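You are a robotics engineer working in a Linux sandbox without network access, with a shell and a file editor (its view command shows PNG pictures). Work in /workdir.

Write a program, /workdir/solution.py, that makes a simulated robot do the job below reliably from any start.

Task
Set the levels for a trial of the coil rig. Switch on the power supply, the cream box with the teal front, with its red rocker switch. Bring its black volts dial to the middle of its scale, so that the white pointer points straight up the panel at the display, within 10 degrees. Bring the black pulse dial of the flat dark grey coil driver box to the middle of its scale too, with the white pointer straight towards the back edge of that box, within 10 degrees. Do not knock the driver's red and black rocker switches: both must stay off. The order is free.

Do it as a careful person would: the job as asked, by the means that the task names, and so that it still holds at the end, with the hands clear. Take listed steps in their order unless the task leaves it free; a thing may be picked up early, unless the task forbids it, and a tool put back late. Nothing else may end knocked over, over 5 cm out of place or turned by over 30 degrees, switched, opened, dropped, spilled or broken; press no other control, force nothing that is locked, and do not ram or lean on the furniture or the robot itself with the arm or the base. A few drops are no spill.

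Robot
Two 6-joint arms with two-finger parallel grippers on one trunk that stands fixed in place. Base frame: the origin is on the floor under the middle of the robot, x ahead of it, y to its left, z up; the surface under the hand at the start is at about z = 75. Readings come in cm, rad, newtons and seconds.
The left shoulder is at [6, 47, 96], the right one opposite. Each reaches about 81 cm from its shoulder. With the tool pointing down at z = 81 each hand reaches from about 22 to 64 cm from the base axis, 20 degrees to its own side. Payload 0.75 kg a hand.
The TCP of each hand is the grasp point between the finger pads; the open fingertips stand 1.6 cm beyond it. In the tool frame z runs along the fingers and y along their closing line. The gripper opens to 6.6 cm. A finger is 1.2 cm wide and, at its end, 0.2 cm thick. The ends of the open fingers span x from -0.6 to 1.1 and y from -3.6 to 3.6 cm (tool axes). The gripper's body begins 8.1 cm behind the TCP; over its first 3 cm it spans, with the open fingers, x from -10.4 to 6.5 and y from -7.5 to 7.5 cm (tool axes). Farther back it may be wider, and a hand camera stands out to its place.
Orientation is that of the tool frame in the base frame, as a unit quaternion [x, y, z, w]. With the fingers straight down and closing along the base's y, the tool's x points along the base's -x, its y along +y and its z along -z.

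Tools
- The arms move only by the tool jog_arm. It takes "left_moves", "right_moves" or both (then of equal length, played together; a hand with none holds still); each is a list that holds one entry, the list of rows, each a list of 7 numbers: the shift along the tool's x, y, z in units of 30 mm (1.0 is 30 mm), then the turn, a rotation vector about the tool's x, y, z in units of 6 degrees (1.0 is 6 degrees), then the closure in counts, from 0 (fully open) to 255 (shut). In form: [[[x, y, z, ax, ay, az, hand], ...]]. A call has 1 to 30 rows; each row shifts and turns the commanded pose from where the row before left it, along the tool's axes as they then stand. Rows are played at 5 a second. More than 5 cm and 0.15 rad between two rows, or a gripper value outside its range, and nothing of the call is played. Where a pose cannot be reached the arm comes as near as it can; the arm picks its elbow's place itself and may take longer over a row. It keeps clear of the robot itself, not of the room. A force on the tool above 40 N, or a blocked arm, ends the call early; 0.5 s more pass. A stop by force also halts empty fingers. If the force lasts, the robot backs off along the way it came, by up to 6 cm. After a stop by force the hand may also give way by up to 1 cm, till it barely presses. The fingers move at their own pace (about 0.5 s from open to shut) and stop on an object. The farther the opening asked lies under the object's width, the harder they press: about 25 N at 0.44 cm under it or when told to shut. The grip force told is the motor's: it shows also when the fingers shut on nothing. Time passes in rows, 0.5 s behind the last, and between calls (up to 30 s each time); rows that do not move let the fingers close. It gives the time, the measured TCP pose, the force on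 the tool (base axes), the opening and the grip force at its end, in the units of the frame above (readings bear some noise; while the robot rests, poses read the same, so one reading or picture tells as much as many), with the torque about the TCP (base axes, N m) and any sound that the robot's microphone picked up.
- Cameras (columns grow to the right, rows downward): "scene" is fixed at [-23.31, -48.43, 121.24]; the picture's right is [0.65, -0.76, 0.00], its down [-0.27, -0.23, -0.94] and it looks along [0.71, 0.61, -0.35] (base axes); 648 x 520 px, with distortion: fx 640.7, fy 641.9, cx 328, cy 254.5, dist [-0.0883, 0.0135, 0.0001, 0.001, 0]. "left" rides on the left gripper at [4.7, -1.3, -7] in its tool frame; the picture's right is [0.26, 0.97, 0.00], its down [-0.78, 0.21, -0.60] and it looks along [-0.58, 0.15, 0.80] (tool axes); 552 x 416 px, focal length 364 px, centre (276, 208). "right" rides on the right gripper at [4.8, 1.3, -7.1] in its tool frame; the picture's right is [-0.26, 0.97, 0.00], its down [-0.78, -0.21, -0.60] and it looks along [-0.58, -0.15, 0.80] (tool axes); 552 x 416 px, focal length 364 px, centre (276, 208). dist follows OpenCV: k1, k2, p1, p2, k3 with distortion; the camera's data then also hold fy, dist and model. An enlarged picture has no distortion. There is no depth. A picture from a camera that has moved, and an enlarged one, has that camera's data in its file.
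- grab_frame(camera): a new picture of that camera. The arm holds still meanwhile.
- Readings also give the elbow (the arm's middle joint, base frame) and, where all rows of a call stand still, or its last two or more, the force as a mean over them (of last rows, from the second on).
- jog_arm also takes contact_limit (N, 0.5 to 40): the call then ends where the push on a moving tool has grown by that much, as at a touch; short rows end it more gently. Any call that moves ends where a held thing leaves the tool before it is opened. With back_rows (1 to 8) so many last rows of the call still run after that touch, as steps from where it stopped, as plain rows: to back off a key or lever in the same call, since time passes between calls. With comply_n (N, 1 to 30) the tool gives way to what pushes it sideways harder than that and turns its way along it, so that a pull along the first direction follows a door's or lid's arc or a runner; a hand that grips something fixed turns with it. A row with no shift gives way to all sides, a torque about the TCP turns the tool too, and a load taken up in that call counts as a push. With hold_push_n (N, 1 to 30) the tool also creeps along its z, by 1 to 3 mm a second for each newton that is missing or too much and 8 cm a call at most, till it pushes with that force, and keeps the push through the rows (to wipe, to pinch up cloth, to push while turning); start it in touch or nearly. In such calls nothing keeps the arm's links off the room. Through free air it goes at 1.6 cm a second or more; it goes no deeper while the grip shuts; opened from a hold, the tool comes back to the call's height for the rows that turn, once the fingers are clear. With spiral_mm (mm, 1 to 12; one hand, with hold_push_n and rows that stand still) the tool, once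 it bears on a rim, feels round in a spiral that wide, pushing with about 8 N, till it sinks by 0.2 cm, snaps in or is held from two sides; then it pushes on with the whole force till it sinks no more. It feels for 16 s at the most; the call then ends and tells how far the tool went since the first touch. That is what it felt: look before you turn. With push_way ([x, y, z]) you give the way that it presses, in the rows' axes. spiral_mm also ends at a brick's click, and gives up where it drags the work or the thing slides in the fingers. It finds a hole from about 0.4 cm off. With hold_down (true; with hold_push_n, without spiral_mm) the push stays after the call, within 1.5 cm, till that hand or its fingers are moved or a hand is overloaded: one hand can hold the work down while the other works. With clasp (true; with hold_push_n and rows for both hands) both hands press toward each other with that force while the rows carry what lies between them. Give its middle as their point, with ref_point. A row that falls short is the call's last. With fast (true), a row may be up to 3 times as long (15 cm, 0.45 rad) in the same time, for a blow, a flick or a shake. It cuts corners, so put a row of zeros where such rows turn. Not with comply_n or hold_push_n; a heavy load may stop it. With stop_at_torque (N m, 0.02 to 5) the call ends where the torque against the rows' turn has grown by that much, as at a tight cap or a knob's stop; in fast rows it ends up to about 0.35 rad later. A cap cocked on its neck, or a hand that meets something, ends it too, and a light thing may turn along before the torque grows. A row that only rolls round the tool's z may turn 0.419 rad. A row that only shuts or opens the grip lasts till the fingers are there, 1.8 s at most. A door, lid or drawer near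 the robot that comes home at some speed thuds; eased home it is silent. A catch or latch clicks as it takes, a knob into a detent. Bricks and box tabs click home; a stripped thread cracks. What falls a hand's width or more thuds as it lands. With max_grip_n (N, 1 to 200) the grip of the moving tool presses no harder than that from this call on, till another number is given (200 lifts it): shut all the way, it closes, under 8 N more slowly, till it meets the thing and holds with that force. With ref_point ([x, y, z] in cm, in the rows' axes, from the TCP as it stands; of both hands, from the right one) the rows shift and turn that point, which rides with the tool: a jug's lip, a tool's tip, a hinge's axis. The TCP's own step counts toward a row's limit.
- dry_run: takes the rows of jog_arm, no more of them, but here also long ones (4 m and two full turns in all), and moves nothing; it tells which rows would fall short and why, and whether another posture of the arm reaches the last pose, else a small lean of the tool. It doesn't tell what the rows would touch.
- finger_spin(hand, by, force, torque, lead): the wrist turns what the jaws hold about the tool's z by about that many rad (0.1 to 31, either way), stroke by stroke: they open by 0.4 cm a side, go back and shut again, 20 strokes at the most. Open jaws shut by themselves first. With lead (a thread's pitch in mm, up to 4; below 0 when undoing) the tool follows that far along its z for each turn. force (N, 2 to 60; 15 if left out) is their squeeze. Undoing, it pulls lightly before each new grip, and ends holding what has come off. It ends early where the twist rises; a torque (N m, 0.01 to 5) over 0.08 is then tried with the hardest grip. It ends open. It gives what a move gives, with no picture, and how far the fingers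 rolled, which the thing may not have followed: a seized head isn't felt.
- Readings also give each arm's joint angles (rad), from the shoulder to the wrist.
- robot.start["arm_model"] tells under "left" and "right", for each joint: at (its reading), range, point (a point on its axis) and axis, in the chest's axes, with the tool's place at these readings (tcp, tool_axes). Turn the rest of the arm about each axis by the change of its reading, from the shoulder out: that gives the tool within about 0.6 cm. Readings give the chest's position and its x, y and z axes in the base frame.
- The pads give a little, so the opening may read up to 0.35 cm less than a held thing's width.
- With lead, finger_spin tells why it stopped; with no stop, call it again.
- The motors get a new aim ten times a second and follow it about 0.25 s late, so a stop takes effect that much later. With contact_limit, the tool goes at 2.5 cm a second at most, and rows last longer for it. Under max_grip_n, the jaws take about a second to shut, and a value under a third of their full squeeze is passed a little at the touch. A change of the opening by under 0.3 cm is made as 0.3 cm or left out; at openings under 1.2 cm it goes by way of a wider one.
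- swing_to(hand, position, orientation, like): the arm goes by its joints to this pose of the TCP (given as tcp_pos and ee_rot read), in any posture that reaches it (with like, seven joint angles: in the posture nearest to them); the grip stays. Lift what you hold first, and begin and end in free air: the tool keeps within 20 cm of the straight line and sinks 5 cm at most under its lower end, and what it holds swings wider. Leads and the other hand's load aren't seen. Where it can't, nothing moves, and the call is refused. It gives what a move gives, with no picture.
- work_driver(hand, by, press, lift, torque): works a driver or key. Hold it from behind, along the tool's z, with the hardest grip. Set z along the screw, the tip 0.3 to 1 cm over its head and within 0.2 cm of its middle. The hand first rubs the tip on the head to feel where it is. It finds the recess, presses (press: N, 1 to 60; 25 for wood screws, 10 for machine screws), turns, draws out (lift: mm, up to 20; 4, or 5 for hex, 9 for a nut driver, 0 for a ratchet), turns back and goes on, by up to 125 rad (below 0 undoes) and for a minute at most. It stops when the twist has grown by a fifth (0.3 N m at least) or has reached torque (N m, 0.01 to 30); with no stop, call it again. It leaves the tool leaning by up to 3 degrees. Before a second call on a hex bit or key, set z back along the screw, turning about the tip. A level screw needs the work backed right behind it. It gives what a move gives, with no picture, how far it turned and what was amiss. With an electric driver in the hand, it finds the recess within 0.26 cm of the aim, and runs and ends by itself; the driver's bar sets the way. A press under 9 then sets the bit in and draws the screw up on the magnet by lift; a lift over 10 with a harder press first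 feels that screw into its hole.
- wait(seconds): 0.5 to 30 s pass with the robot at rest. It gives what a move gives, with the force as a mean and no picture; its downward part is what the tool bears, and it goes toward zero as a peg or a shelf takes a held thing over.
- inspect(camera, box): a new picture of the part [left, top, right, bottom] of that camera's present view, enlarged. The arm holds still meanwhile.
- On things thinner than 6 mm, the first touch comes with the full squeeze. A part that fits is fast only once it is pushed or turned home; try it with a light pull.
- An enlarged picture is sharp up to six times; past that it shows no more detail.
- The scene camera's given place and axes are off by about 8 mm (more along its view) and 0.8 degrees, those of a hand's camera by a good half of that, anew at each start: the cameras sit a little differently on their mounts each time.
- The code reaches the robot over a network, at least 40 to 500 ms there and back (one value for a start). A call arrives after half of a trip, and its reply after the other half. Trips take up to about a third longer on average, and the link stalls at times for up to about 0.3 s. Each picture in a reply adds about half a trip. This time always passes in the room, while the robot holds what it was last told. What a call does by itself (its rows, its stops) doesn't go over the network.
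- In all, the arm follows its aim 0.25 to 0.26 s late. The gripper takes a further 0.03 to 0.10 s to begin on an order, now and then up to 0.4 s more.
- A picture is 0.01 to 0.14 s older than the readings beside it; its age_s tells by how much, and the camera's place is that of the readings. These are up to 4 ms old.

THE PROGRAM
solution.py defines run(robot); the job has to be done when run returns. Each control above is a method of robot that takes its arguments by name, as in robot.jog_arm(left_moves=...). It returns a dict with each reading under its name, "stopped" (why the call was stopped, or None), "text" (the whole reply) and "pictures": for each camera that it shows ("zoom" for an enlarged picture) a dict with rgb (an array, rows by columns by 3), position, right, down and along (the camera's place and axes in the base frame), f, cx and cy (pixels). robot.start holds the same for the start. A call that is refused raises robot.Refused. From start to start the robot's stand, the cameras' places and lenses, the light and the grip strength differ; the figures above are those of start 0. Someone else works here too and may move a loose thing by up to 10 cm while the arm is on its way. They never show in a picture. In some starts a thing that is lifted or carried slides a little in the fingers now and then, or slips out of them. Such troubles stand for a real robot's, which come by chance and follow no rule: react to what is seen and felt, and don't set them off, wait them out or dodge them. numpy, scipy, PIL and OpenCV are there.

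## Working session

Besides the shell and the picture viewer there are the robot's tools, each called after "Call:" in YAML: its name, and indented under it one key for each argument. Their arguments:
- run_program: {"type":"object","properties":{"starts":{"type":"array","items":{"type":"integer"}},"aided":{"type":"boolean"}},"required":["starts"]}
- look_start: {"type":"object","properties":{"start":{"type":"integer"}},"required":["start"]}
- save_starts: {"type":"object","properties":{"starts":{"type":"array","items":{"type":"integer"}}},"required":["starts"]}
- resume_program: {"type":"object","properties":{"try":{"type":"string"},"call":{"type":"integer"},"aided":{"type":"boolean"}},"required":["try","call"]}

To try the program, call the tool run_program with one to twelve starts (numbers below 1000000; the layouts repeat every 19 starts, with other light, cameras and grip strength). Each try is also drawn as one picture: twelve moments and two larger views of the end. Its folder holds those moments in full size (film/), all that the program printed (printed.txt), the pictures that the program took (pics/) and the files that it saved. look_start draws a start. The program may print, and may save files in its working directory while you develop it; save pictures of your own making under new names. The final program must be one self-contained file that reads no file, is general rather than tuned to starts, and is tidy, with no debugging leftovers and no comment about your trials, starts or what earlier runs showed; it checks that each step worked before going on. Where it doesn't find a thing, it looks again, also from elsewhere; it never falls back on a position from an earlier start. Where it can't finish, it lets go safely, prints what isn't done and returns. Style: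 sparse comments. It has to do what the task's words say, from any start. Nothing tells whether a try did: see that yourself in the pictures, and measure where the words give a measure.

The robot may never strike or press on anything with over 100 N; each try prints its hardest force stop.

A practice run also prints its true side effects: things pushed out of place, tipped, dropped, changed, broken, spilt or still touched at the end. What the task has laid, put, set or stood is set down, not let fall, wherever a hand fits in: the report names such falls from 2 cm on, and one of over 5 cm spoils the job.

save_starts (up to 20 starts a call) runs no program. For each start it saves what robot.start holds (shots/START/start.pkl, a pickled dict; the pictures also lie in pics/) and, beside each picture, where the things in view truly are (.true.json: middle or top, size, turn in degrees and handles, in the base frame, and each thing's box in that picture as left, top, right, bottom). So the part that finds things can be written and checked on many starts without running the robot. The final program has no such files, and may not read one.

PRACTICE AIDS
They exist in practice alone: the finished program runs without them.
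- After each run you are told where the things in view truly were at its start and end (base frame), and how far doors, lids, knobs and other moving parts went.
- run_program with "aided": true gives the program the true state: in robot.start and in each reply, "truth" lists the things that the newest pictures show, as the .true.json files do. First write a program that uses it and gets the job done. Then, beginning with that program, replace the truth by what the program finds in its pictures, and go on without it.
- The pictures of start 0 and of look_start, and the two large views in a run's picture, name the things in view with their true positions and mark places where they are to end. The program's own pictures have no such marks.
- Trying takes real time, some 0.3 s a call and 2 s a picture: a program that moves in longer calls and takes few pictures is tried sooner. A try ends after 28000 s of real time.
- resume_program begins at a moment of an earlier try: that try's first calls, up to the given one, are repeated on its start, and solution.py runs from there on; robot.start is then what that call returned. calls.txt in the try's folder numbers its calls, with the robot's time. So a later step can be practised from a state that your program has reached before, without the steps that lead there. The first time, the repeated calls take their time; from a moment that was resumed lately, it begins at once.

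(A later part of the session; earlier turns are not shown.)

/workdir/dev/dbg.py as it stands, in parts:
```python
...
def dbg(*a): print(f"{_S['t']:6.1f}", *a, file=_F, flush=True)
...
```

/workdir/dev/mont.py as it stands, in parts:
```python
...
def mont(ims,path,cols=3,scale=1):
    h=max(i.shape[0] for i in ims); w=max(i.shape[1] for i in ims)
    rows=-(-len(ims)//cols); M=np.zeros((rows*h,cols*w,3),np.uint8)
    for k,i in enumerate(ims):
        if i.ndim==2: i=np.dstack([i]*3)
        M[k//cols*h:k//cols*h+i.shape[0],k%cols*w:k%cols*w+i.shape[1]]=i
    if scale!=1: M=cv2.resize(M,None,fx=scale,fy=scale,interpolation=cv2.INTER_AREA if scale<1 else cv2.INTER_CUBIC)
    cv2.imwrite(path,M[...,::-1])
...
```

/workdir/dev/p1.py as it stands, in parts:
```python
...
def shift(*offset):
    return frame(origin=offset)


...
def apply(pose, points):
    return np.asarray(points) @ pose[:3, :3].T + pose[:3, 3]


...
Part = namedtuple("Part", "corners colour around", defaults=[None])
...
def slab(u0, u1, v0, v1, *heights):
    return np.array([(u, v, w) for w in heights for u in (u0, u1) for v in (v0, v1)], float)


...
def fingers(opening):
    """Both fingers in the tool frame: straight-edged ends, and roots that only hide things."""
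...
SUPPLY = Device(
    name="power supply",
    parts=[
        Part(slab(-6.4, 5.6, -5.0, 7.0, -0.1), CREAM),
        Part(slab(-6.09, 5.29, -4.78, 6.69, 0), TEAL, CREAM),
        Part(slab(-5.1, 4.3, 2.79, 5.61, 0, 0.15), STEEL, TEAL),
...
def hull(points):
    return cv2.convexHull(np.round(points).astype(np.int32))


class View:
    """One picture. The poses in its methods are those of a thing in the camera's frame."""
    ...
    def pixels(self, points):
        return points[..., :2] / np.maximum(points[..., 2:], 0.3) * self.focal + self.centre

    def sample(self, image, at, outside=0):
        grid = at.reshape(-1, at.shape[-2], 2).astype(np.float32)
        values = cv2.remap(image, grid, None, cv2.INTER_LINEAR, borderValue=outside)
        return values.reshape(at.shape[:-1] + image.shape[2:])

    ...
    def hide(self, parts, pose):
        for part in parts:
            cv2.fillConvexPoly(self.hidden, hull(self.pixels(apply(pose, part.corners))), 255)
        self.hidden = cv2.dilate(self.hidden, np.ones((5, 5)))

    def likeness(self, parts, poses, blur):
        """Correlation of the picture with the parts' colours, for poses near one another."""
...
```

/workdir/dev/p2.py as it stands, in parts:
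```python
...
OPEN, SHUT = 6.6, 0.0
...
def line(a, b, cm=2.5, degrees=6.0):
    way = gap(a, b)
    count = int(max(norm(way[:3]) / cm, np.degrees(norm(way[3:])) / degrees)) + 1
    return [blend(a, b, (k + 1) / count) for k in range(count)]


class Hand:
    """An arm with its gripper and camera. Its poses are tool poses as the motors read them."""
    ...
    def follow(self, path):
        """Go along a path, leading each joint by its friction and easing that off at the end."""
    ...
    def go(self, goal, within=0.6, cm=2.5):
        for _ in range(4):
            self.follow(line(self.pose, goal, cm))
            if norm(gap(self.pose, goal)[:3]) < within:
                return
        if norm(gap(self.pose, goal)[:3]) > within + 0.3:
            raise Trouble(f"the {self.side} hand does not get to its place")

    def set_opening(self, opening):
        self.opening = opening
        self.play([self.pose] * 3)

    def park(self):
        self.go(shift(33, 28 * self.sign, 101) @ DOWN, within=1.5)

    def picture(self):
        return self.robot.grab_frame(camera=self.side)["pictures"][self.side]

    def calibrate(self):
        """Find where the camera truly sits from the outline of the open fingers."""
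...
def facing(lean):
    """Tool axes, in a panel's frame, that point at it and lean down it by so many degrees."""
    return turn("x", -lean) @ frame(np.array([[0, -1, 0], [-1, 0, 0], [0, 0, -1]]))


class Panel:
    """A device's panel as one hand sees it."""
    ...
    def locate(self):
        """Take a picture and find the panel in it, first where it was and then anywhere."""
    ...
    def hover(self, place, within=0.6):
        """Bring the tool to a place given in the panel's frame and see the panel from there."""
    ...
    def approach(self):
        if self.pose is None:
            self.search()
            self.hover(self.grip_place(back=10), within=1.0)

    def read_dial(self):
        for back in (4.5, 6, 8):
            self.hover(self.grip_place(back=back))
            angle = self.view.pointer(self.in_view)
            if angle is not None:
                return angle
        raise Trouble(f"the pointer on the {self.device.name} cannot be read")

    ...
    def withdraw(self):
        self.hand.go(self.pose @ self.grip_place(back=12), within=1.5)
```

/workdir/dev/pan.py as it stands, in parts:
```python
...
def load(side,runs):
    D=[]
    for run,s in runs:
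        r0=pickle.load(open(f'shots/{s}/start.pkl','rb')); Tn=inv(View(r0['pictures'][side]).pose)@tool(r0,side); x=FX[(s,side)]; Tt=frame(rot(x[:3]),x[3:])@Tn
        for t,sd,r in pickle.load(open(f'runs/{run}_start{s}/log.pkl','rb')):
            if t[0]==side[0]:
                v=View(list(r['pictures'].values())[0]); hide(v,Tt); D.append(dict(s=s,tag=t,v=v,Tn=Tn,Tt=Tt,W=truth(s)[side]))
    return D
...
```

```bash
cd /workdir; cat runs/004_start2/dbg.txt | cut -c1-220; ls runs/004_start2 runs/004_start2/pics | head -80
```

```text
   0.0 calibrated right [ 0.46 -0.27 -0.09]
   3.4   follow 2 r 5 [ 32. -18. 102.] err [-0.09 -0.02 -0.07] [-0.1 -0.1 -0.1] F [0.5, 0.9, -2.8] q [48  6 90  0 84 48]
   3.4  locate 3 [ 50.39 -24.19  79.81] [-1.6 -1.4  1.6] q 0.93 like 0.85 ptr -59.9 true -60.0 [49.4, -24.0, 79.6]
   9.3   follow 4 r 9 [ 50.34 -23.86  92.05] err [ 0.03 -0.15 -0.13] [-0.1  0.4  0. ] F [-4.8, -4.2, -2.0] q [28 31 71 -2 77 27]
   9.3  locate 5 [ 49.72 -24.47  79.38] [-1.9 -0.6  1.8] q 0.98 like 0.85 ptr -60.0 true -60.0 [49.4, -24.0, 79.6]
  11.9   follow 6 r 3 [ 49.89 -24.24  86.13] err [ 0.    0.2  -0.11] [-0.2 -0.1  0.3] F [-5.9, -4.0, -2.5] q [28 34 78 -2 68 27]
  11.9  locate 7 [ 49.63 -24.24  79.42] [-1.7 -0.5  2.1] q 0.99 like 0.87 ptr -59.6 true -60.0 [49.4, -24.0, 79.6]
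  14.3   follow 8 r 5 [ 49.79 -24.16  86.18] err [-0.14 -0.07 -0.32] [ 0.   0.4 -0.2] F [6.2, 3.7, 0.0] q [28 34 78 -2 68 57]
  14.3  locate 9 [ 49.6  -24.26  79.38] [-1.6 -0.6  2.1] q 0.96 like 0.86 ptr -59.6 true -60.0 [49.4, -24.0, 79.6]
  17.7   follow 10 r 10 [ 49.74 -23.93  86.12] err [0.19 0.08 0.16] [ 0.  -0.4  0.5] F [11.5, 6.3, 1.2] q [28 34 78 -2 68 -3]
  17.7  locate 11 [ 49.64 -24.22  79.41] [-1.8 -0.6  2.1] q 0.86 like 0.88 ptr -59.7 true -60.0 [49.4, -24.0, 79.6]
  24.5   follow 12 r 3 [ 49.81 -23.94  84.16] err [-0.06  0.01  0.14] [-0.1  0.1 -0. ] F [9.7, 5.9, 0.6] q [29 36 79 -2 66 -2]
  26.3   follow 13 r 4 [ 49.83 -24.02  81.66] err [-0.   -0.06 -0.06] [-0.1 -0.  -0. ] F [-1.8, -1.3, -1.1] q [28 38 80 -2 62 -2]
  27.5   opening 14 0.0 -> 2.65 [ 49.76 -23.97  81.61] F [-0.6, 0.0, -0.3]
  31.6    TEXT 15 ['heard: click']
  31.6   follow 15 r 15 [ 49.79 -24.31  81.63] err [-0.06  0.02 -0.01] [ 0.2 -0.2  0. ] F [-10.7, -3.7, -0.7] q [28 38 81 -2 61 57]
  32.8   opening 16 4.2 -> 4.15 [ 49.77 -24.34  81.63] F [-4.0, -1.8, 0.1]
  34.7   follow 17 r 5 [ 49.74 -24.18  86.13] err [-0.04  0.06 -0.43] [-0.5  0.3  0.1] F [4.0, 2.8, 0.1] q [28 35 78 -2 68 57]
  36.0   opening 18 6.6 -> 6.6 [ 49.71 -24.14  85.71] F [6.9, 3.7, -2.0]
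  38.0   follow 19 r 5 [ 49.77 -24.05  86.13] err [0.25 0.08 0.14] [ 0.3 -0.3  0.2] F [9.9, 4.3, -1.7] q [28 34 78 -2 68 27]
  38.0  locate 20 [ 49.68 -24.33  79.42] [-1.8 -0.5  2.5] q 0.98 like 0.86 ptr -0.7 true -0.1 [49.4, -24.1, 79.6]
  40.0   follow 21 r 3 [ 49.81 -23.87  93.66] err [-0.15 -0.2  -0.01] [-0.4 -0.   0.1] F [6.2, 3.1, 0.8] q [29 30 71 -2 80 26]
  42.6   follow 22 r 8 [ 33. -28. 101.] err [-0.01  0.07  0.32] [ 0.3 -0.7  0.1] F [3.7, 3.6, 2.2] q [ 35  -5 105   0  80  35]
  42.6 calibrated left [-0.06 -0.3  -0.21]
  45.5   follow 24 l 6 [32.  8. 96.] err [ 0.05  0.11 -0.22] [0.6 0.1 0.1] F [0.2, -1.4, 0.1] q [ 68  16  94 -32  62  81]
  45.5  locate 25 [50.96  6.54 79.25] [-0.4  2.4  1.4] q 0.99 like 0.90 ptr -98.1 true -100.0 [51.5, 5.6, 80.5]
  48.9   follow 26 l 6 [40.99  6.34 86.19] err [-0.04  0.01  0.08] [-0.1  0.1 -0.1] F [-4.5, 11.1, 0.7] q [ 65  34  95 -69  50 114]
  48.9  locate 27 [51.82  7.17 79.89] [-0.2  1.7  2.7] q 0.99 like 0.93 ptr -100.0 true -100.0 [51.5, 5.6, 80.5]
  51.7   follow 28 l 3 [46.18  6.92 83.41] err [-0.01  0.07 -0.05] [0.  0.4 0.2] F [-3.4, 6.9, 0.4] q [ 59  41  88 -72  48 113]
  51.7  locate 29 [51.94  6.96 80.09] [-0.4  1.6  2.8] q 1.00 like 0.93 ptr -99.7 true -100.0 [51.5, 5.6, 80.5]
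  54.3   follow 30 l 5 [46.35  5.09 83.21] err [-0.   -0.06 -0.18] [ 0.1 -0.   0.1] F [5.8, -11.3, -1.7] q [ 63  55  64 -64  71  79]
  54.3  locate 31 [51.56  6.86 79.77] [-0.4  2.5  2.4] q 1.00 like 0.91 ptr -99.9 true -100.0 [51.5, 5.6, 80.5]
  57.8   follow 32 l 9 [45.91  7.86 83.15] err [-0.01  0.04 -0.27] [0.1 0.3 0.3] F [2.4, -3.4, -5.6] q [ 56  37 101 -95  35 151]
  57.8  locate 33 [52.41  7.08 80.4 ] [-0.5  0.7  3.1] q 1.00 like 0.93 ptr -100.2 true -100.0 [51.5, 5.6, 80.5]
  59.9   follow 34 l 1 [46.64  8.   83.6 ] err [-0.05  0.05 -0.02] [ 0.3  0.  -0.2] F [4.8, -5.2, -4.3] q [ 56  37 100 -97  36 152]
  59.9  locate 35 [52.4   7.08 80.42] [-0.6  0.7  3.2] q 1.00 like 0.94 ptr -99.8 true -100.0 [51.5, 5.6, 80.5]
  62.0   follow 36 l 3 [48.27  7.67 82.53] err [ 0.01 -0.07  0.6 ] [-0.2 -0.3 -0. ] F [-1.7, 0.9, -1.1] q [ 54  39  97 -97  35 151]
  63.1   follow 37 l 1 [48.27  7.67 82.53] err [-0.03  0.   -0.09] [0.1 0.2 0.1] F [-4.1, 4.4, -0.2] q [ 54  40  97 -97  35 152]
  64.9   follow 38 l 4 [50.32  7.25 81.17] err [ 0.14 -0.1   0.1 ] [-0.5  0.  -0.2] F [2.7, -2.2, 0.4] q [ 52  44  92 -98  33 151]
  66.1   follow 39 l 1 [50.32  7.25 81.17] err [-0.01  0.31 -0.18] [0.4 0.3 0.5] F [-2.1, 3.6, 1.2] q [ 52  44  92 -97  34 150]
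  67.3   follow 40 l 1 [50.32  7.25 81.17] err [-0.   -0.22  0.14] [-0.3 -0.1 -0.3] F [3.3, -3.6, -0.5] q [ 53  44  92 -98  34 151]
  68.5   follow 41 l 1 [50.32  7.25 81.17] err [-0.11  0.1  -0.13] [0.3 0.2 0. ] F [1.7, -2.8, -1.6] q [ 53  44  93 -98  34 151]
  69.7   opening 42 0.0 -> 2.53 [50.15  7.13 81.17] F [0.4, -2.3, -0.6]
  73.3    TEXT 43 ['heard: click']
  73.3   follow 43 l 13 [49.54  6.41 80.54] err [-0.06  0.02  0.14] [-0.4  0.4  0.5] F [-6.7, 9.3, 3.0] q [ 59  58  63 -64  67  78]
  74.3   opening 44 4.2 -> 4.22 [49.62  6.5  80.73] F [0.6, -3.3, 2.0]
  76.3   follow 45 l 5 [46.01  5.03 82.97] err [ 0.02  0.46 -1.12] [1.1 0.5 0.4] F [-3.8, 10.0, -1.7] q [ 63  56  65 -63  70  79]
  77.7   follow 46 l 2 [46.01  5.03 82.97] err [ 0.05 -0.2   0.12] [-0.2 -0.  -0.2] F [5.3, -8.0, -4.4] q [ 63  54  65 -63  70  79]
  78.9   opening 47 6.6 -> 6.6 [46.06  4.84 83.1 ] F [3.5, -5.5, -3.6]
  80.9   follow 48 l 5 [45.97  6.65 83.38] err [ 0.02 -0.02  0.06] [ 0.2  0.1 -0. ] F [4.8, -8.0, -3.5] q [ 59  41  88 -71  47 112]
  80.9  locate 49 [51.91  7.04 80.07] [-0.4  1.6  2.5] q 1.00 like 0.93 ptr -50.9 true -50.9 [51.5, 5.7, 80.5]
  83.4   follow 50 l 5 [46.32  5.16 83.17] err [0.01 0.08 0.59] [-0.4 -0.   0.3] F [-0.4, 2.6, -0.3] q [ 63  54  65 -64  71  79]
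  83.4  locate 51 [51.54  6.96 79.76] [-0.4  2.5  2.1] q 0.99 like 0.93 ptr -50.8 true -50.9 [51.5, 5.7, 80.5]
  86.9   follow 52 l 9 [45.88  8.01 83.12] err [ 0.04  0.05 -0.24] [ 0.1  0.3 -0.2] F [1.5, 0.6, -3.1] q [ 56  36 102 -97  34 153]
  86.9  locate 53 [52.41  7.12 80.42] [-0.6  0.7  2.8] q 1.00 like 0.93 ptr -51.0 true -50.9 [51.5, 5.7, 80.5]
  88.8   follow 54 l 1 [46.64  8.1  83.61] err [ 0.04 -0.1   0.23] [-0.2 -0.2  0.1] F [1.8, -2.7, -1.3] q [ 56  36 101 -98  36 154]
  88.8  locate 55 [52.4   7.15 80.42] [-0.6  0.7  2.8] q 1.00 like 0.94 ptr -51.1 true -50.9 [51.5, 5.7, 80.5]
  91.1   follow 56 l 3 [48.27  7.78 82.52] err [-0.03 -0.13  0.24] [-0.1  0.  -0.2] F [-0.9, -1.9, -0.4] q [ 54  39  98 -99  34 153]
  92.9   follow 57 l 4 [50.33  7.34 81.17] err [ 0.    0.19 -0.08] [0.3 0.  0.1] F [-4.1, 6.2, 2.1] q [ 52  43  93 -99  34 152]
  94.1   follow 58 l 1 [50.33  7.34 81.17] err [ 0.13 -0.07  0.2 ] [-0.4 -0.   0.3] F [1.2, -1.6, 0.5] q [ 52  43  92 -99  33 152]
  95.3   follow 59 l 1 [50.33  7.34 81.17] err [-0.08  0.04 -0.12] [ 0.1  0.2 -0.2] F [2.4, -4.2, 0.0] q [ 52  43  93 -99  33 152]
  96.5   opening 60 0.0 -> 2.62 [50.18  7.14 81.15] F [1.7, -0.6, 0.1]
 100.2    TEXT 61 ['heard: click']
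 100.2   follow 61 l 13 [49.52  6.51 80.53] err [-0.09  0.03  0.  ] [-0.1  0.2  0.2] F [-2.9, 2.2, 2.2] q [ 59  58  63 -65  67  78]
 101.5   opening 62 4.2 -> 4.22 [49.5   6.55 80.58] F [1.6, -5.9, 1.5]
 103.5   follow 63 l 5 [45.98  5.13 82.94] err [-0.    0.41 -1.16] [1.  0.6 0.4] F [7.2, -17.5, -5.2] q [ 63  56  66 -63  70  78]
 105.0   follow 64 l 2 [45.98  5.13 82.94] err [ 0.1  -0.08  0.11] [-0.1 -0.1  0.1] F [7.5, -16.6, -5.5] q [ 63  54  65 -63  70  78]
 106.2   opening 65 6.6 -> 6.6 [46.06  5.09 82.97] F [3.9, -5.8, -4.4]
 108.2   follow 66 l 5 [45.94  6.78 83.37] err [0.   0.   0.23] [-0.   0.3 -0.1] F [1.9, -3.5, -3.2] q [ 59  41  89 -71  47 112]
 108.2  locate 67 [51.9   7.06 80.09] [-0.4  1.5  2.4] q 0.99 like 0.93 ptr -1.0 true -0.6 [51.5, 5.7, 80.5]
 110.6   follow 68 l 3 [40.22  6.61 88.07] err [ 0.02 -0.03  0.24] [-0.2 -0.3  0.1] F [3.3, -3.5, -2.8] q [ 66  32  95 -69  54 114]
 113.8   follow 69 l 11 [ 33.  28. 101.] err [-0.07  0.14  0.29] [-1.   0.2 -0.2] F [-3.2, 1.8, -3.6] q [ 34  -5 105   1  80  34]
runs/004_start2:
calls.txt
dbg.txt
film
film.png
log.pkl
pics
printed.txt
solution.py

runs/004_start2/pics:
000_left.json
000_left.png
000_right.json
000_right.png
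000_scene.json
000_scene.png
001_right.json
001_right.png
003_right.json
003_right.png
006_right.json
006_right.png
008_right.json
008_right.png
011_right.json
011_right.png
013_right.json
013_right.png
025_right.json
025_right.png
028_left.json
028_left.png
031_left.json
031_left.png
033_left.json
033_left.png
036_left.json
036_left.png
038_left.json
038_left.png
041_left.json
041_left.png
043_left.json
043_left.png
061_left.json
061_left.png
063_left.json
063_left.png
066_left.json
066_left.png
068_left.json
068_left.png
083_left.json
083_left.png
```

View /workdir/start0/pics/000_scene.png

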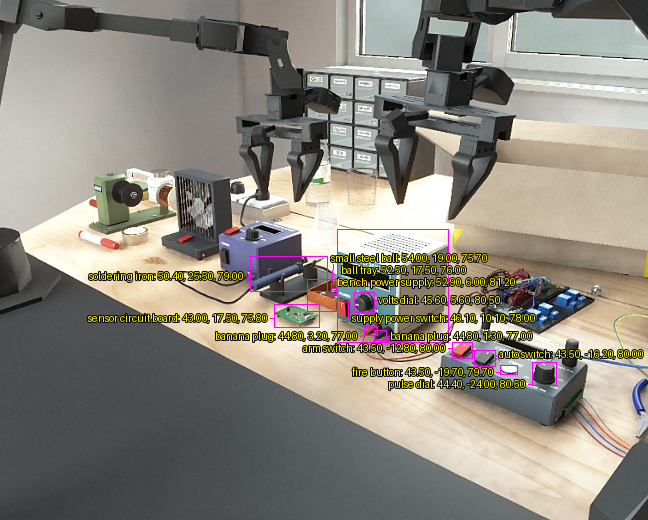

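View /workdir/runs/004_start2/pics/083_left.png

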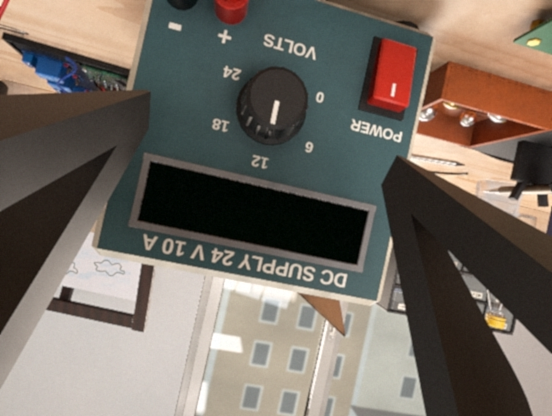

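```bash
cd /workdir; cat > dev/e4.py <<'EOF'

FINGER_EDGE = np.array([-0.2, 0.0, 1.8])

def press_place(p, out):
    u, v, w = p.device.rocker
    return shift(u, v + 0.7, w + out) @ facing(p.device.lean) @ shift(*-FINGER_EDGE)

def run(robot):
    left = Hand(robot, "left")
    left.calibrate()
    s = Panel(left, SUPPLY); s.approach(); s.read_dial()
    s.hover(press_place(s, 3))
    left.set_opening(SHUT)
    s.locate()
    left.go(s.pose @ press_place(s, 1.0), within=0.25, cm=1.0)
    s.locate()
    for out in (0.0, -0.3, -0.6, -0.9):
        r = left.follow(line(left.pose, s.pose @ press_place(s, out), 0.4))
        left.picture()
        dbg('truth', _S['truth'].get('supply power switch'))
        if 'click' in r['text']: break
    left.go(s.pose @ press_place(s, 3.0), within=1, cm=1.0)
    left.set_opening(OPEN)
    s.hover(press_place(s, 3))
    s.read_dial()
    s.withdraw(); s.locate(); left.park()
    dbg('truth', _S['truth'].get('supply power switch'))
EOF
cat dev/p1.py dev/p2.py dev/e4.py dev/dbg.py > solution.py
```

```text
(no output)
```

Call:
run_program:
  starts: [4]
  aided: true

```text
start 4: the program ran to its end; ended at 44 s after 25 calls; force stops 0; side effects: none; picture: runs/005_start4/film.png
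truly, at the start (base frame, cm): supply power switch middle [56.1, 10.1, 78.0], turned to 8.0 degrees (shut 8.0, open -8.0); volts dial middle [55.6, 5.6, 80.5], turned to -100.0 degrees (shut -120.0, open 120.0); pulse dial middle [54.4, -24.0, 80.5], turned to -60.0 degrees (shut -120.0, open 120.0); arm switch middle [53.5, -12.8, 80.0], turned to 8.0 degrees (shut 8.0, open -8.0); auto switch middle [53.5, -16.2, 80.0], turned to 8.0 degrees (shut 8.0, open -8.0); fire button middle [53.5, -19.7, 79.7], slid to -0.0 (shut 0.0, open 0.2); sensor circuit board middle [53.0, 17.5, 75.8], turned -90.0 degrees; banana plug middle [54.8, 3.2, 77.0], turned -90.0 degrees; banana plug middle [54.8, 1.3, 77.0], turned -90.0 degrees; driver power plug middle [60.3, -12.6, 81.7], turned -90.0 degrees; coil driver middle [56.5, -19.0, 78.1], turned -90.0 degrees; soldering iron middle [60.4, 25.5, 79.0], turned -90.0 degrees; power lead middle [57.0, -6.1, 78.8]; power lead middle [56.8, -5.1, 78.6]; fuse carrier middle [60.1, -25.0, 81.3], turned -90.0 degrees; bench power supply middle [62.9, 6.0, 81.2], turned -90.0 degrees
truly, at the end (base frame, cm): supply power switch middle [56.1, 10.1, 78.0], turned to -8.0 degrees (shut 8.0, open -8.0); volts dial middle [55.6, 5.6, 80.5], turned to -100.0 degrees (shut -120.0, open 120.0); pulse dial middle [54.4, -24.0, 80.5], turned to -60.0 degrees (shut -120.0, open 120.0); arm switch middle [53.5, -12.8, 80.0], turned to 8.0 degrees (shut 8.0, open -8.0); auto switch middle [53.5, -16.2, 80.0], turned to 8.0 degrees (shut 8.0, open -8.0); fire button middle [53.5, -19.7, 79.7], slid to -0.0 (shut 0.0, open 0.2); soldering iron cord middle [51.1, 37.5, 75.7]; soldering iron middle [60.4, 25.5, 79.0], turned -90.0 degrees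; heat dial middle [60.5, 35.8, 83.4], turned to -60.0 degrees (shut -120.0, open 120.0); sensor circuit board middle [53.0, 17.5, 75.8], turned -90.0 degrees; driver power plug middle [60.3, -12.6, 81.7], turned -90.0 degrees; coil driver middle [56.5, -19.0, 78.1], turned -90.0 degrees; power lead middle [57.0, -6.1, 78.8]; power lead middle [56.8, -5.1, 78.6]; soldering station heater switch middle [60.3, 41.2, 82.9], turned to 8.0 degrees (shut 8.0, open -8.0); fuse carrier middle [60.1, -25.0, 81.3], turned -90.0 degrees
truly, parts that move: supply power switch turns from 8 (shut) to -8 (open) degrees: 8 at the start, -8 to 8 on the way, -8 at the end; volts dial turns from -120 (shut) to 120 (open) degrees: -100 at the start, -100 to -100 on the way, -100 at the end; pulse dial turns from -120 (shut) to 120 (open) degrees: -60 at the start, -60 to -60 on the way, -60 at the end; arm switch turns from 8 (shut) to -8 (open) degrees: 8 at the start, 8 to 8 on the way, 8 at the end; auto switch turns from 8 (shut) to -8 (open) degrees: 8 at the start, 8 to 8 on the way, 8 at the end; fire button slides from 0 (shut) to 2 (open) mm: -0 at the start, -0 to -0 on the way, -0 at the end; heat dial turns from -120 (shut) to 120 (open) degrees: -60 at the start, -60 to -60 on the way, -60 at the end; soldering station power switch turns from 8 (shut) to -8 (open) degrees: 8 at the start, 8 to 8 on the way, 8 at the end
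```

```bash
cd /workdir; d=$(ls -dt runs/*/|head -1); cat $d/dbg.txt | cut -c1-250; cat dev/mont.py; python -c "
import pickle,sys; sys.path.insert(0,'dev')
from mont import mont
L=pickle.load(open('$d/log.pkl','rb')); print(len(L),[l['n'] for l in L])
mont([l['pic']['rgb'] for l in L[-9:]],'dev/o.png',3,0.9)"
```

```text
   0.0 calibrated left [ 0.01 -0.31  0.11]
   3.6   follow 2 l 6 [32.  8. 96.] err [ 0.01  0.01 -0.23] [ 0.3 -0.2  0.1] F [-0.2, 3.6, -2.2] q [ 68  16  94 -32  62  81]
   3.6  locate 3 [57.77  7.3  80.54] [ 4.2 -1.  -0.6] q 0.98 like 0.91 ptr -100.2 true -100.0 [56.5, 5.6, 80.5]
   8.4   follow 4 l 8 [47.4   6.94 86.85] err [-0.07 -0.03 -0.27] [ 0.1  0.5 -0.1] F [-2.5, 5.9, -1.3] q [ 59  39  87 -73  49 105]
   8.4  locate 5 [57.9   6.53 81.23] [ 3.8 -2.   0.2] q 1.00 like 0.94 ptr -99.6 true -100.0 [56.5, 5.6, 80.5]
  11.4   follow 6 l 3 [52.03  6.3  84.38] err [0.13 0.07 0.01] [0.3 0.  0.4] F [0.1, -1.5, -1.5] q [ 55  47  77 -74  48 103]
  11.4  locate 7 [57.74  6.39 81.04] [ 3.8 -1.9  0.5] q 1.00 like 0.94 ptr -100.1 true -100.0 [56.5, 5.6, 80.5]
  14.1   follow 8 l 3 [52.34 10.91 80.23] err [-0.02 -0.07 -0.16] [-0.4  0.3  0. ] F [-3.2, 3.9, -0.2] q [ 51  47  87 -86  43 118]
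  14.1  locate 9 [57.73  5.9  80.93] [ 3.6 -2.1 -0.2] q 0.98 like 0.89 ptr None true -100.0 [56.5, 5.6, 80.5]
  16.7   opening 10 0.0 -> 0.0 [52.37 10.8  80.15] F [-2.2, 3.8, -0.1]
  16.7  locate 11 [57.76  5.95 80.94] [ 3.6 -2.5 -0.2] q 0.75 like 0.62 ptr None true -100.0 [56.5, 5.6, 80.5]
  21.4   follow 12 l 3 [54.42 10.51 80.14] err [-0.05  0.32 -0.07] [ 0.3 -0.   0.1] F [-5.6, 9.0, 0.3] q [ 50  49  84 -86  42 115]
  22.8   follow 13 l 1 [54.42 10.51 80.14] err [-0.13  0.02  0.03] [0.2 0.2 0.1] F [-6.9, 9.1, 1.0] q [ 50  49  83 -86  42 115]
  22.8  locate 14 [57.76  5.95 80.83] [ 3.7 -2.3 -0. ] q 0.76 like 0.62 ptr None true -100.0 [56.5, 5.6, 80.5]
  27.5    TEXT 15 ['heard: click']
  27.5   follow 15 l 3 [55.4  10.51 80.1 ] err [ 0.04 -0.23 -0.06] [-0.1 -0.2 -0.2] F [-3.5, 2.4, -0.2] q [ 49  51  80 -85  41 113]
  27.5 truth {'name': 'supply power switch', 'centre': [56.1, 10.1, 78.0], 'handles': [[55.9, 10.1, 78.9]], 'moves': 'turns', 'axis': [0.0, -1.0, 0.0], 'pivot': [56.3, 10.1, 78.0], 'now': -8.0, 'shut_open': [8.0, -8.0]}
  30.1   follow 17 l 4 [52.41 10.51 79.98] err [ 0.07  0.14 -0.36] [-0.1  0.   0.1] F [2.4, -1.4, -3.4] q [ 51  48  87 -87  43 119]
  31.8   opening 18 6.6 -> 6.59 [52.43 10.7  79.57] F [-2.8, 2.8, -3.4]
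  33.3   follow 19 l 1 [52.41 10.51 79.98] err [-0.08 -0.06 -0.17] [ 0.5  0.2 -0.4] F [-5.1, 4.7, -2.7] q [ 52  48  87 -87  43 117]
  33.3  locate 20 [57.73  5.88 80.99] [ 3.6 -2.1 -0.1] q 0.97 like 0.63 ptr None true -100.0 [56.5, 5.6, 80.5]
  36.1   follow 21 l 3 [51.85  5.69 84.12] err [ 0.03 -0.08  0.26] [-0.6 -0.5  0.2] F [-0.1, 1.4, -2.0] q [ 55  48  76 -75  48 105]
  36.1  locate 22 [57.73  6.37 81.11] [ 3.8 -2.   0.4] q 1.00 like 0.69 ptr -99.7 true -100.0 [56.5, 5.6, 80.5]
  39.5   follow 23 l 3 [45.58  5.79 88.34] err [0.12 0.3  0.14] [ 0.  -0.2 -0.1] F [-0.2, 4.5, -3.6] q [ 61  37  87 -72  53 106]
  39.5  locate 24 [57.93  6.69 81.37] [ 3.7 -2.1  0.4] q 1.00 like 0.73 ptr -99.4 true -100.0 [56.5, 5.6, 80.5]
  43.9   follow 25 l 12 [ 33.  28. 101.] err [ 0.03 -0.07  0.3 ] [-1.  -0.6  0.1] F [4.3, -2.6, 1.2] q [ 35  -5 105   1  79  35]
  43.9 truth {'name': 'supply power switch', 'centre': [56.1, 10.1, 78.0], 'handles': [[55.9, 10.1, 78.9]], 'moves': 'turns', 'axis': [0.0, -1.0, 0.0], 'pivot': [56.3, 10.1, 78.0], 'now': -8.0, 'shut_open': [8.0, -8.0]}
import sys,pickle,numpy as np,cv2
def mont(ims,path,cols=3,scale=1):
    h=max(i.shape[0] for i in ims); w=max(i.shape[1] for i in ims)
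    rows=-(-len(ims)//cols); M=np.zeros((rows*h,cols*w,3),np.uint8)
    for k,i in enumerate(ims):
        if i.ndim==2: i=np.dstack([i]*3)
        M[k//cols*h:k//cols*h+i.shape[0],k%cols*w:k%cols*w+i.shape[1]]=i
    if scale!=1: M=cv2.resize(M,None,fx=scale,fy=scale,interpolation=cv2.INTER_AREA if scale<1 else cv2.INTER_CUBIC)
    cv2.imwrite(path,M[...,::-1])
if __name__=='__main__':
    L=pickle.load(open(sys.argv[1],'rb')); tags=sys.argv[3:]
    ims=[]
    for t,side,r in L:
        if tags and t not in tags: continue
        for p in r['pictures'].values():
            i=p['rgb'].copy(); cv2.putText(i,t,(3,14),0,0.5,(255,0,255),1); ims.append(i)
    mont(ims,sys.argv[2])
11 [1, 3, 5, 7, 9, 11, 14, 16, 20, 22, 24]
```

View /workdir/dev/o.png

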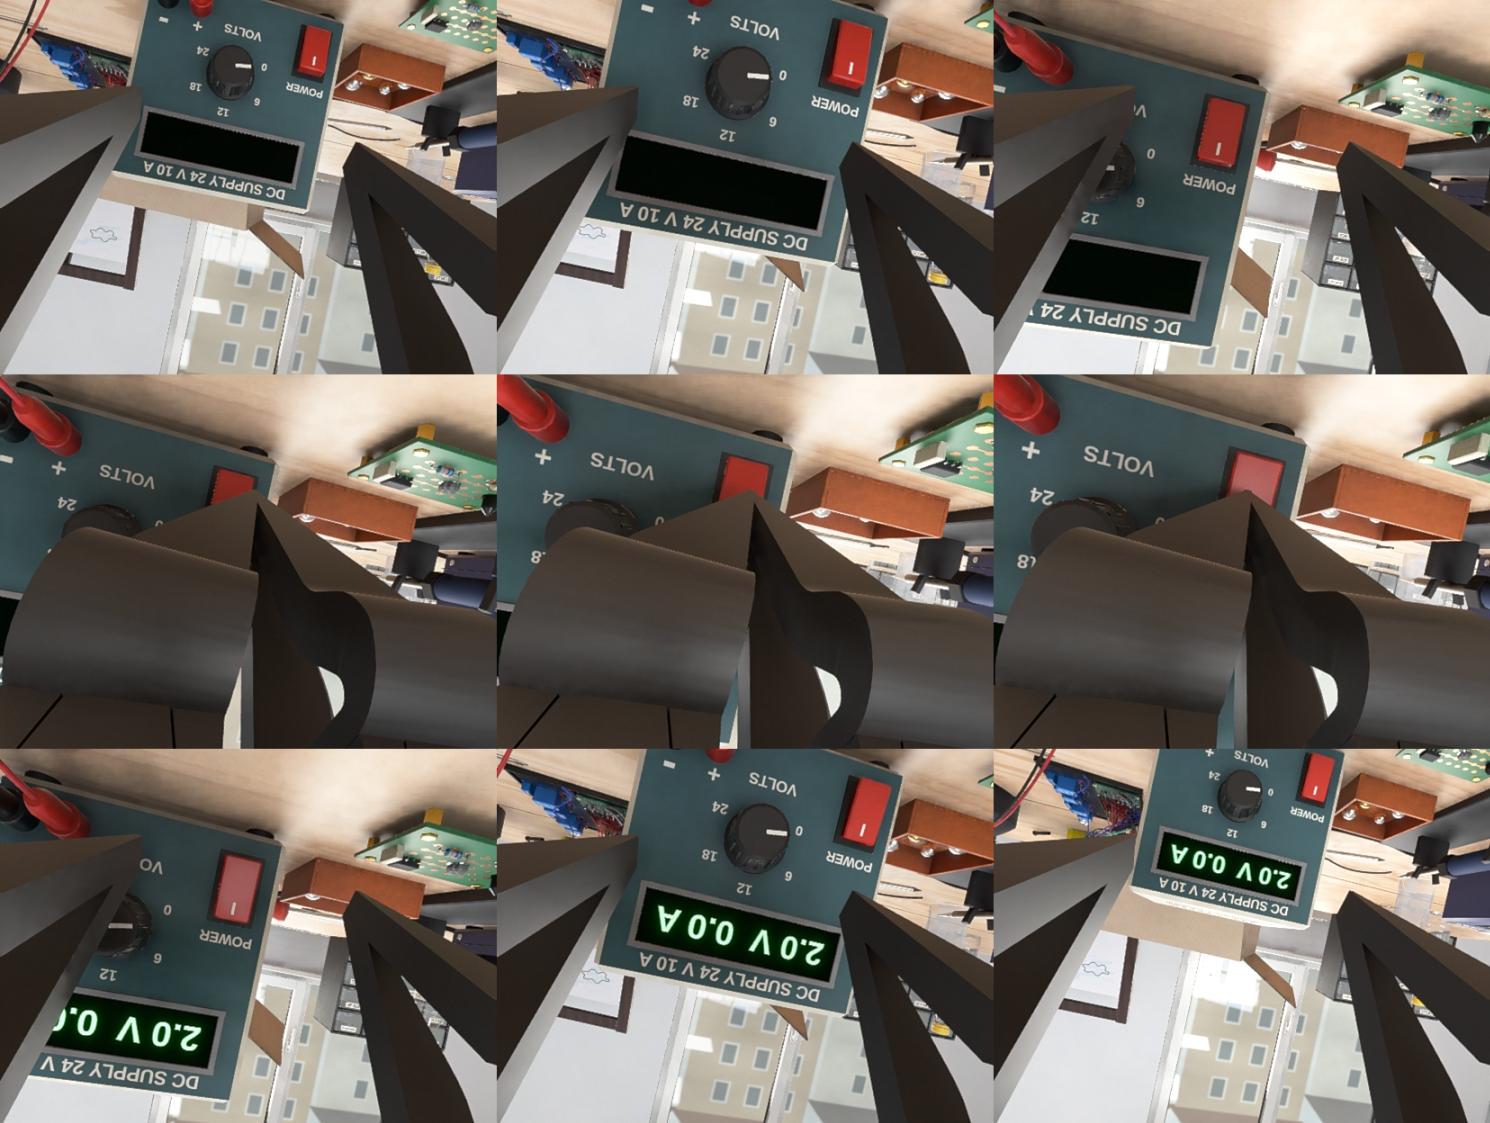

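```bash
cd /workdir; export OMP_NUM_THREADS=1 OPENBLAS_NUM_THREADS=1; cat > dev/t5.py <<'EOF'
import pickle,numpy as np,cv2,sys
exec(open('dev/p1.py').read()); exec(open('dev/p2.py').read())
np.set_printoptions(precision=2,suppress=True,linewidth=200)
L=pickle.load(open('runs/005_start4/log.pkl','rb'))
out=[]
for l in L:
    if not l.get('ok') or l['width']<3: continue
    v=View(l['pic']); v.hide(fingers(l['width']),l['mount']); T=l['T']
    u,vv=np.meshgrid(np.arange(-5.2,4.4,0.02),np.arange(5.8,2.6,-0.02))
    at=v.pixels(apply(T,np.dstack([u,vv,0*u+0.11]))); im=v.sample(v.rgb,at); out.append(np.uint8(im))
    D=slab(-4.4,3.6,3.5,4.9,0.11)
    m=np.zeros_like(v.hidden); cv2.fillConvexPoly(m,hull(v.pixels(apply(T,D))),1); px=v.rgb[(m>0)&(v.hidden==0)]
    r,g,b=px.T
    print(l['n'],len(px),px.mean(0),np.sqrt(px).mean(0)**2,'share',np.mean((g>80)&(g>np.maximum(r,b)+25)).round(2),
      'like',[v.likeness(SUPPLY.parts+x,T[None],2.0)[0].round(2) for x in ([],[Part(D,(60,110,60))],[Part(D,(30,55,30))])])
cv2.imwrite('dev/o.png',np.vstack(out)[...,::-1])
EOF
python dev/t5.py
```

```text
3 1099 [4.98 8.24 3.22] [4.84 8.2  3.14] share 0.0 like [np.float32(0.91), np.float32(0.64), np.float32(0.81)]
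5 4381 [1.63 6.12 2.09] [1.41 6.1  1.98] share 0.0 like [np.float32(0.94), np.float32(0.72), np.float32(0.87)]
7 7671 [1.14 6.53 2.1 ] [0.89 6.5  2.02] share 0.0 like [np.float32(0.94), np.float32(0.72), np.float32(0.88)]
9 5470 [1.3  7.55 2.43] [1.1  7.53 2.37] share 0.0 like [np.float32(0.89), np.float32(0.72), np.float32(0.84)]
20 6050 [55.53 88.82 60.43] [19.66 69.75 24.74] share 0.13 like [np.float32(0.63), np.float32(0.71), np.float32(0.7)]
22 7181 [55.07 88.49 59.83] [20.32 69.47 25.2 ] share 0.18 like [np.float32(0.69), np.float32(0.77), np.float32(0.78)]
24 3718 [59.46 95.66 65.78] [26.14 76.4  31.05] share 0.23 like [np.float32(0.73), np.float32(0.82), np.float32(0.82)]
```

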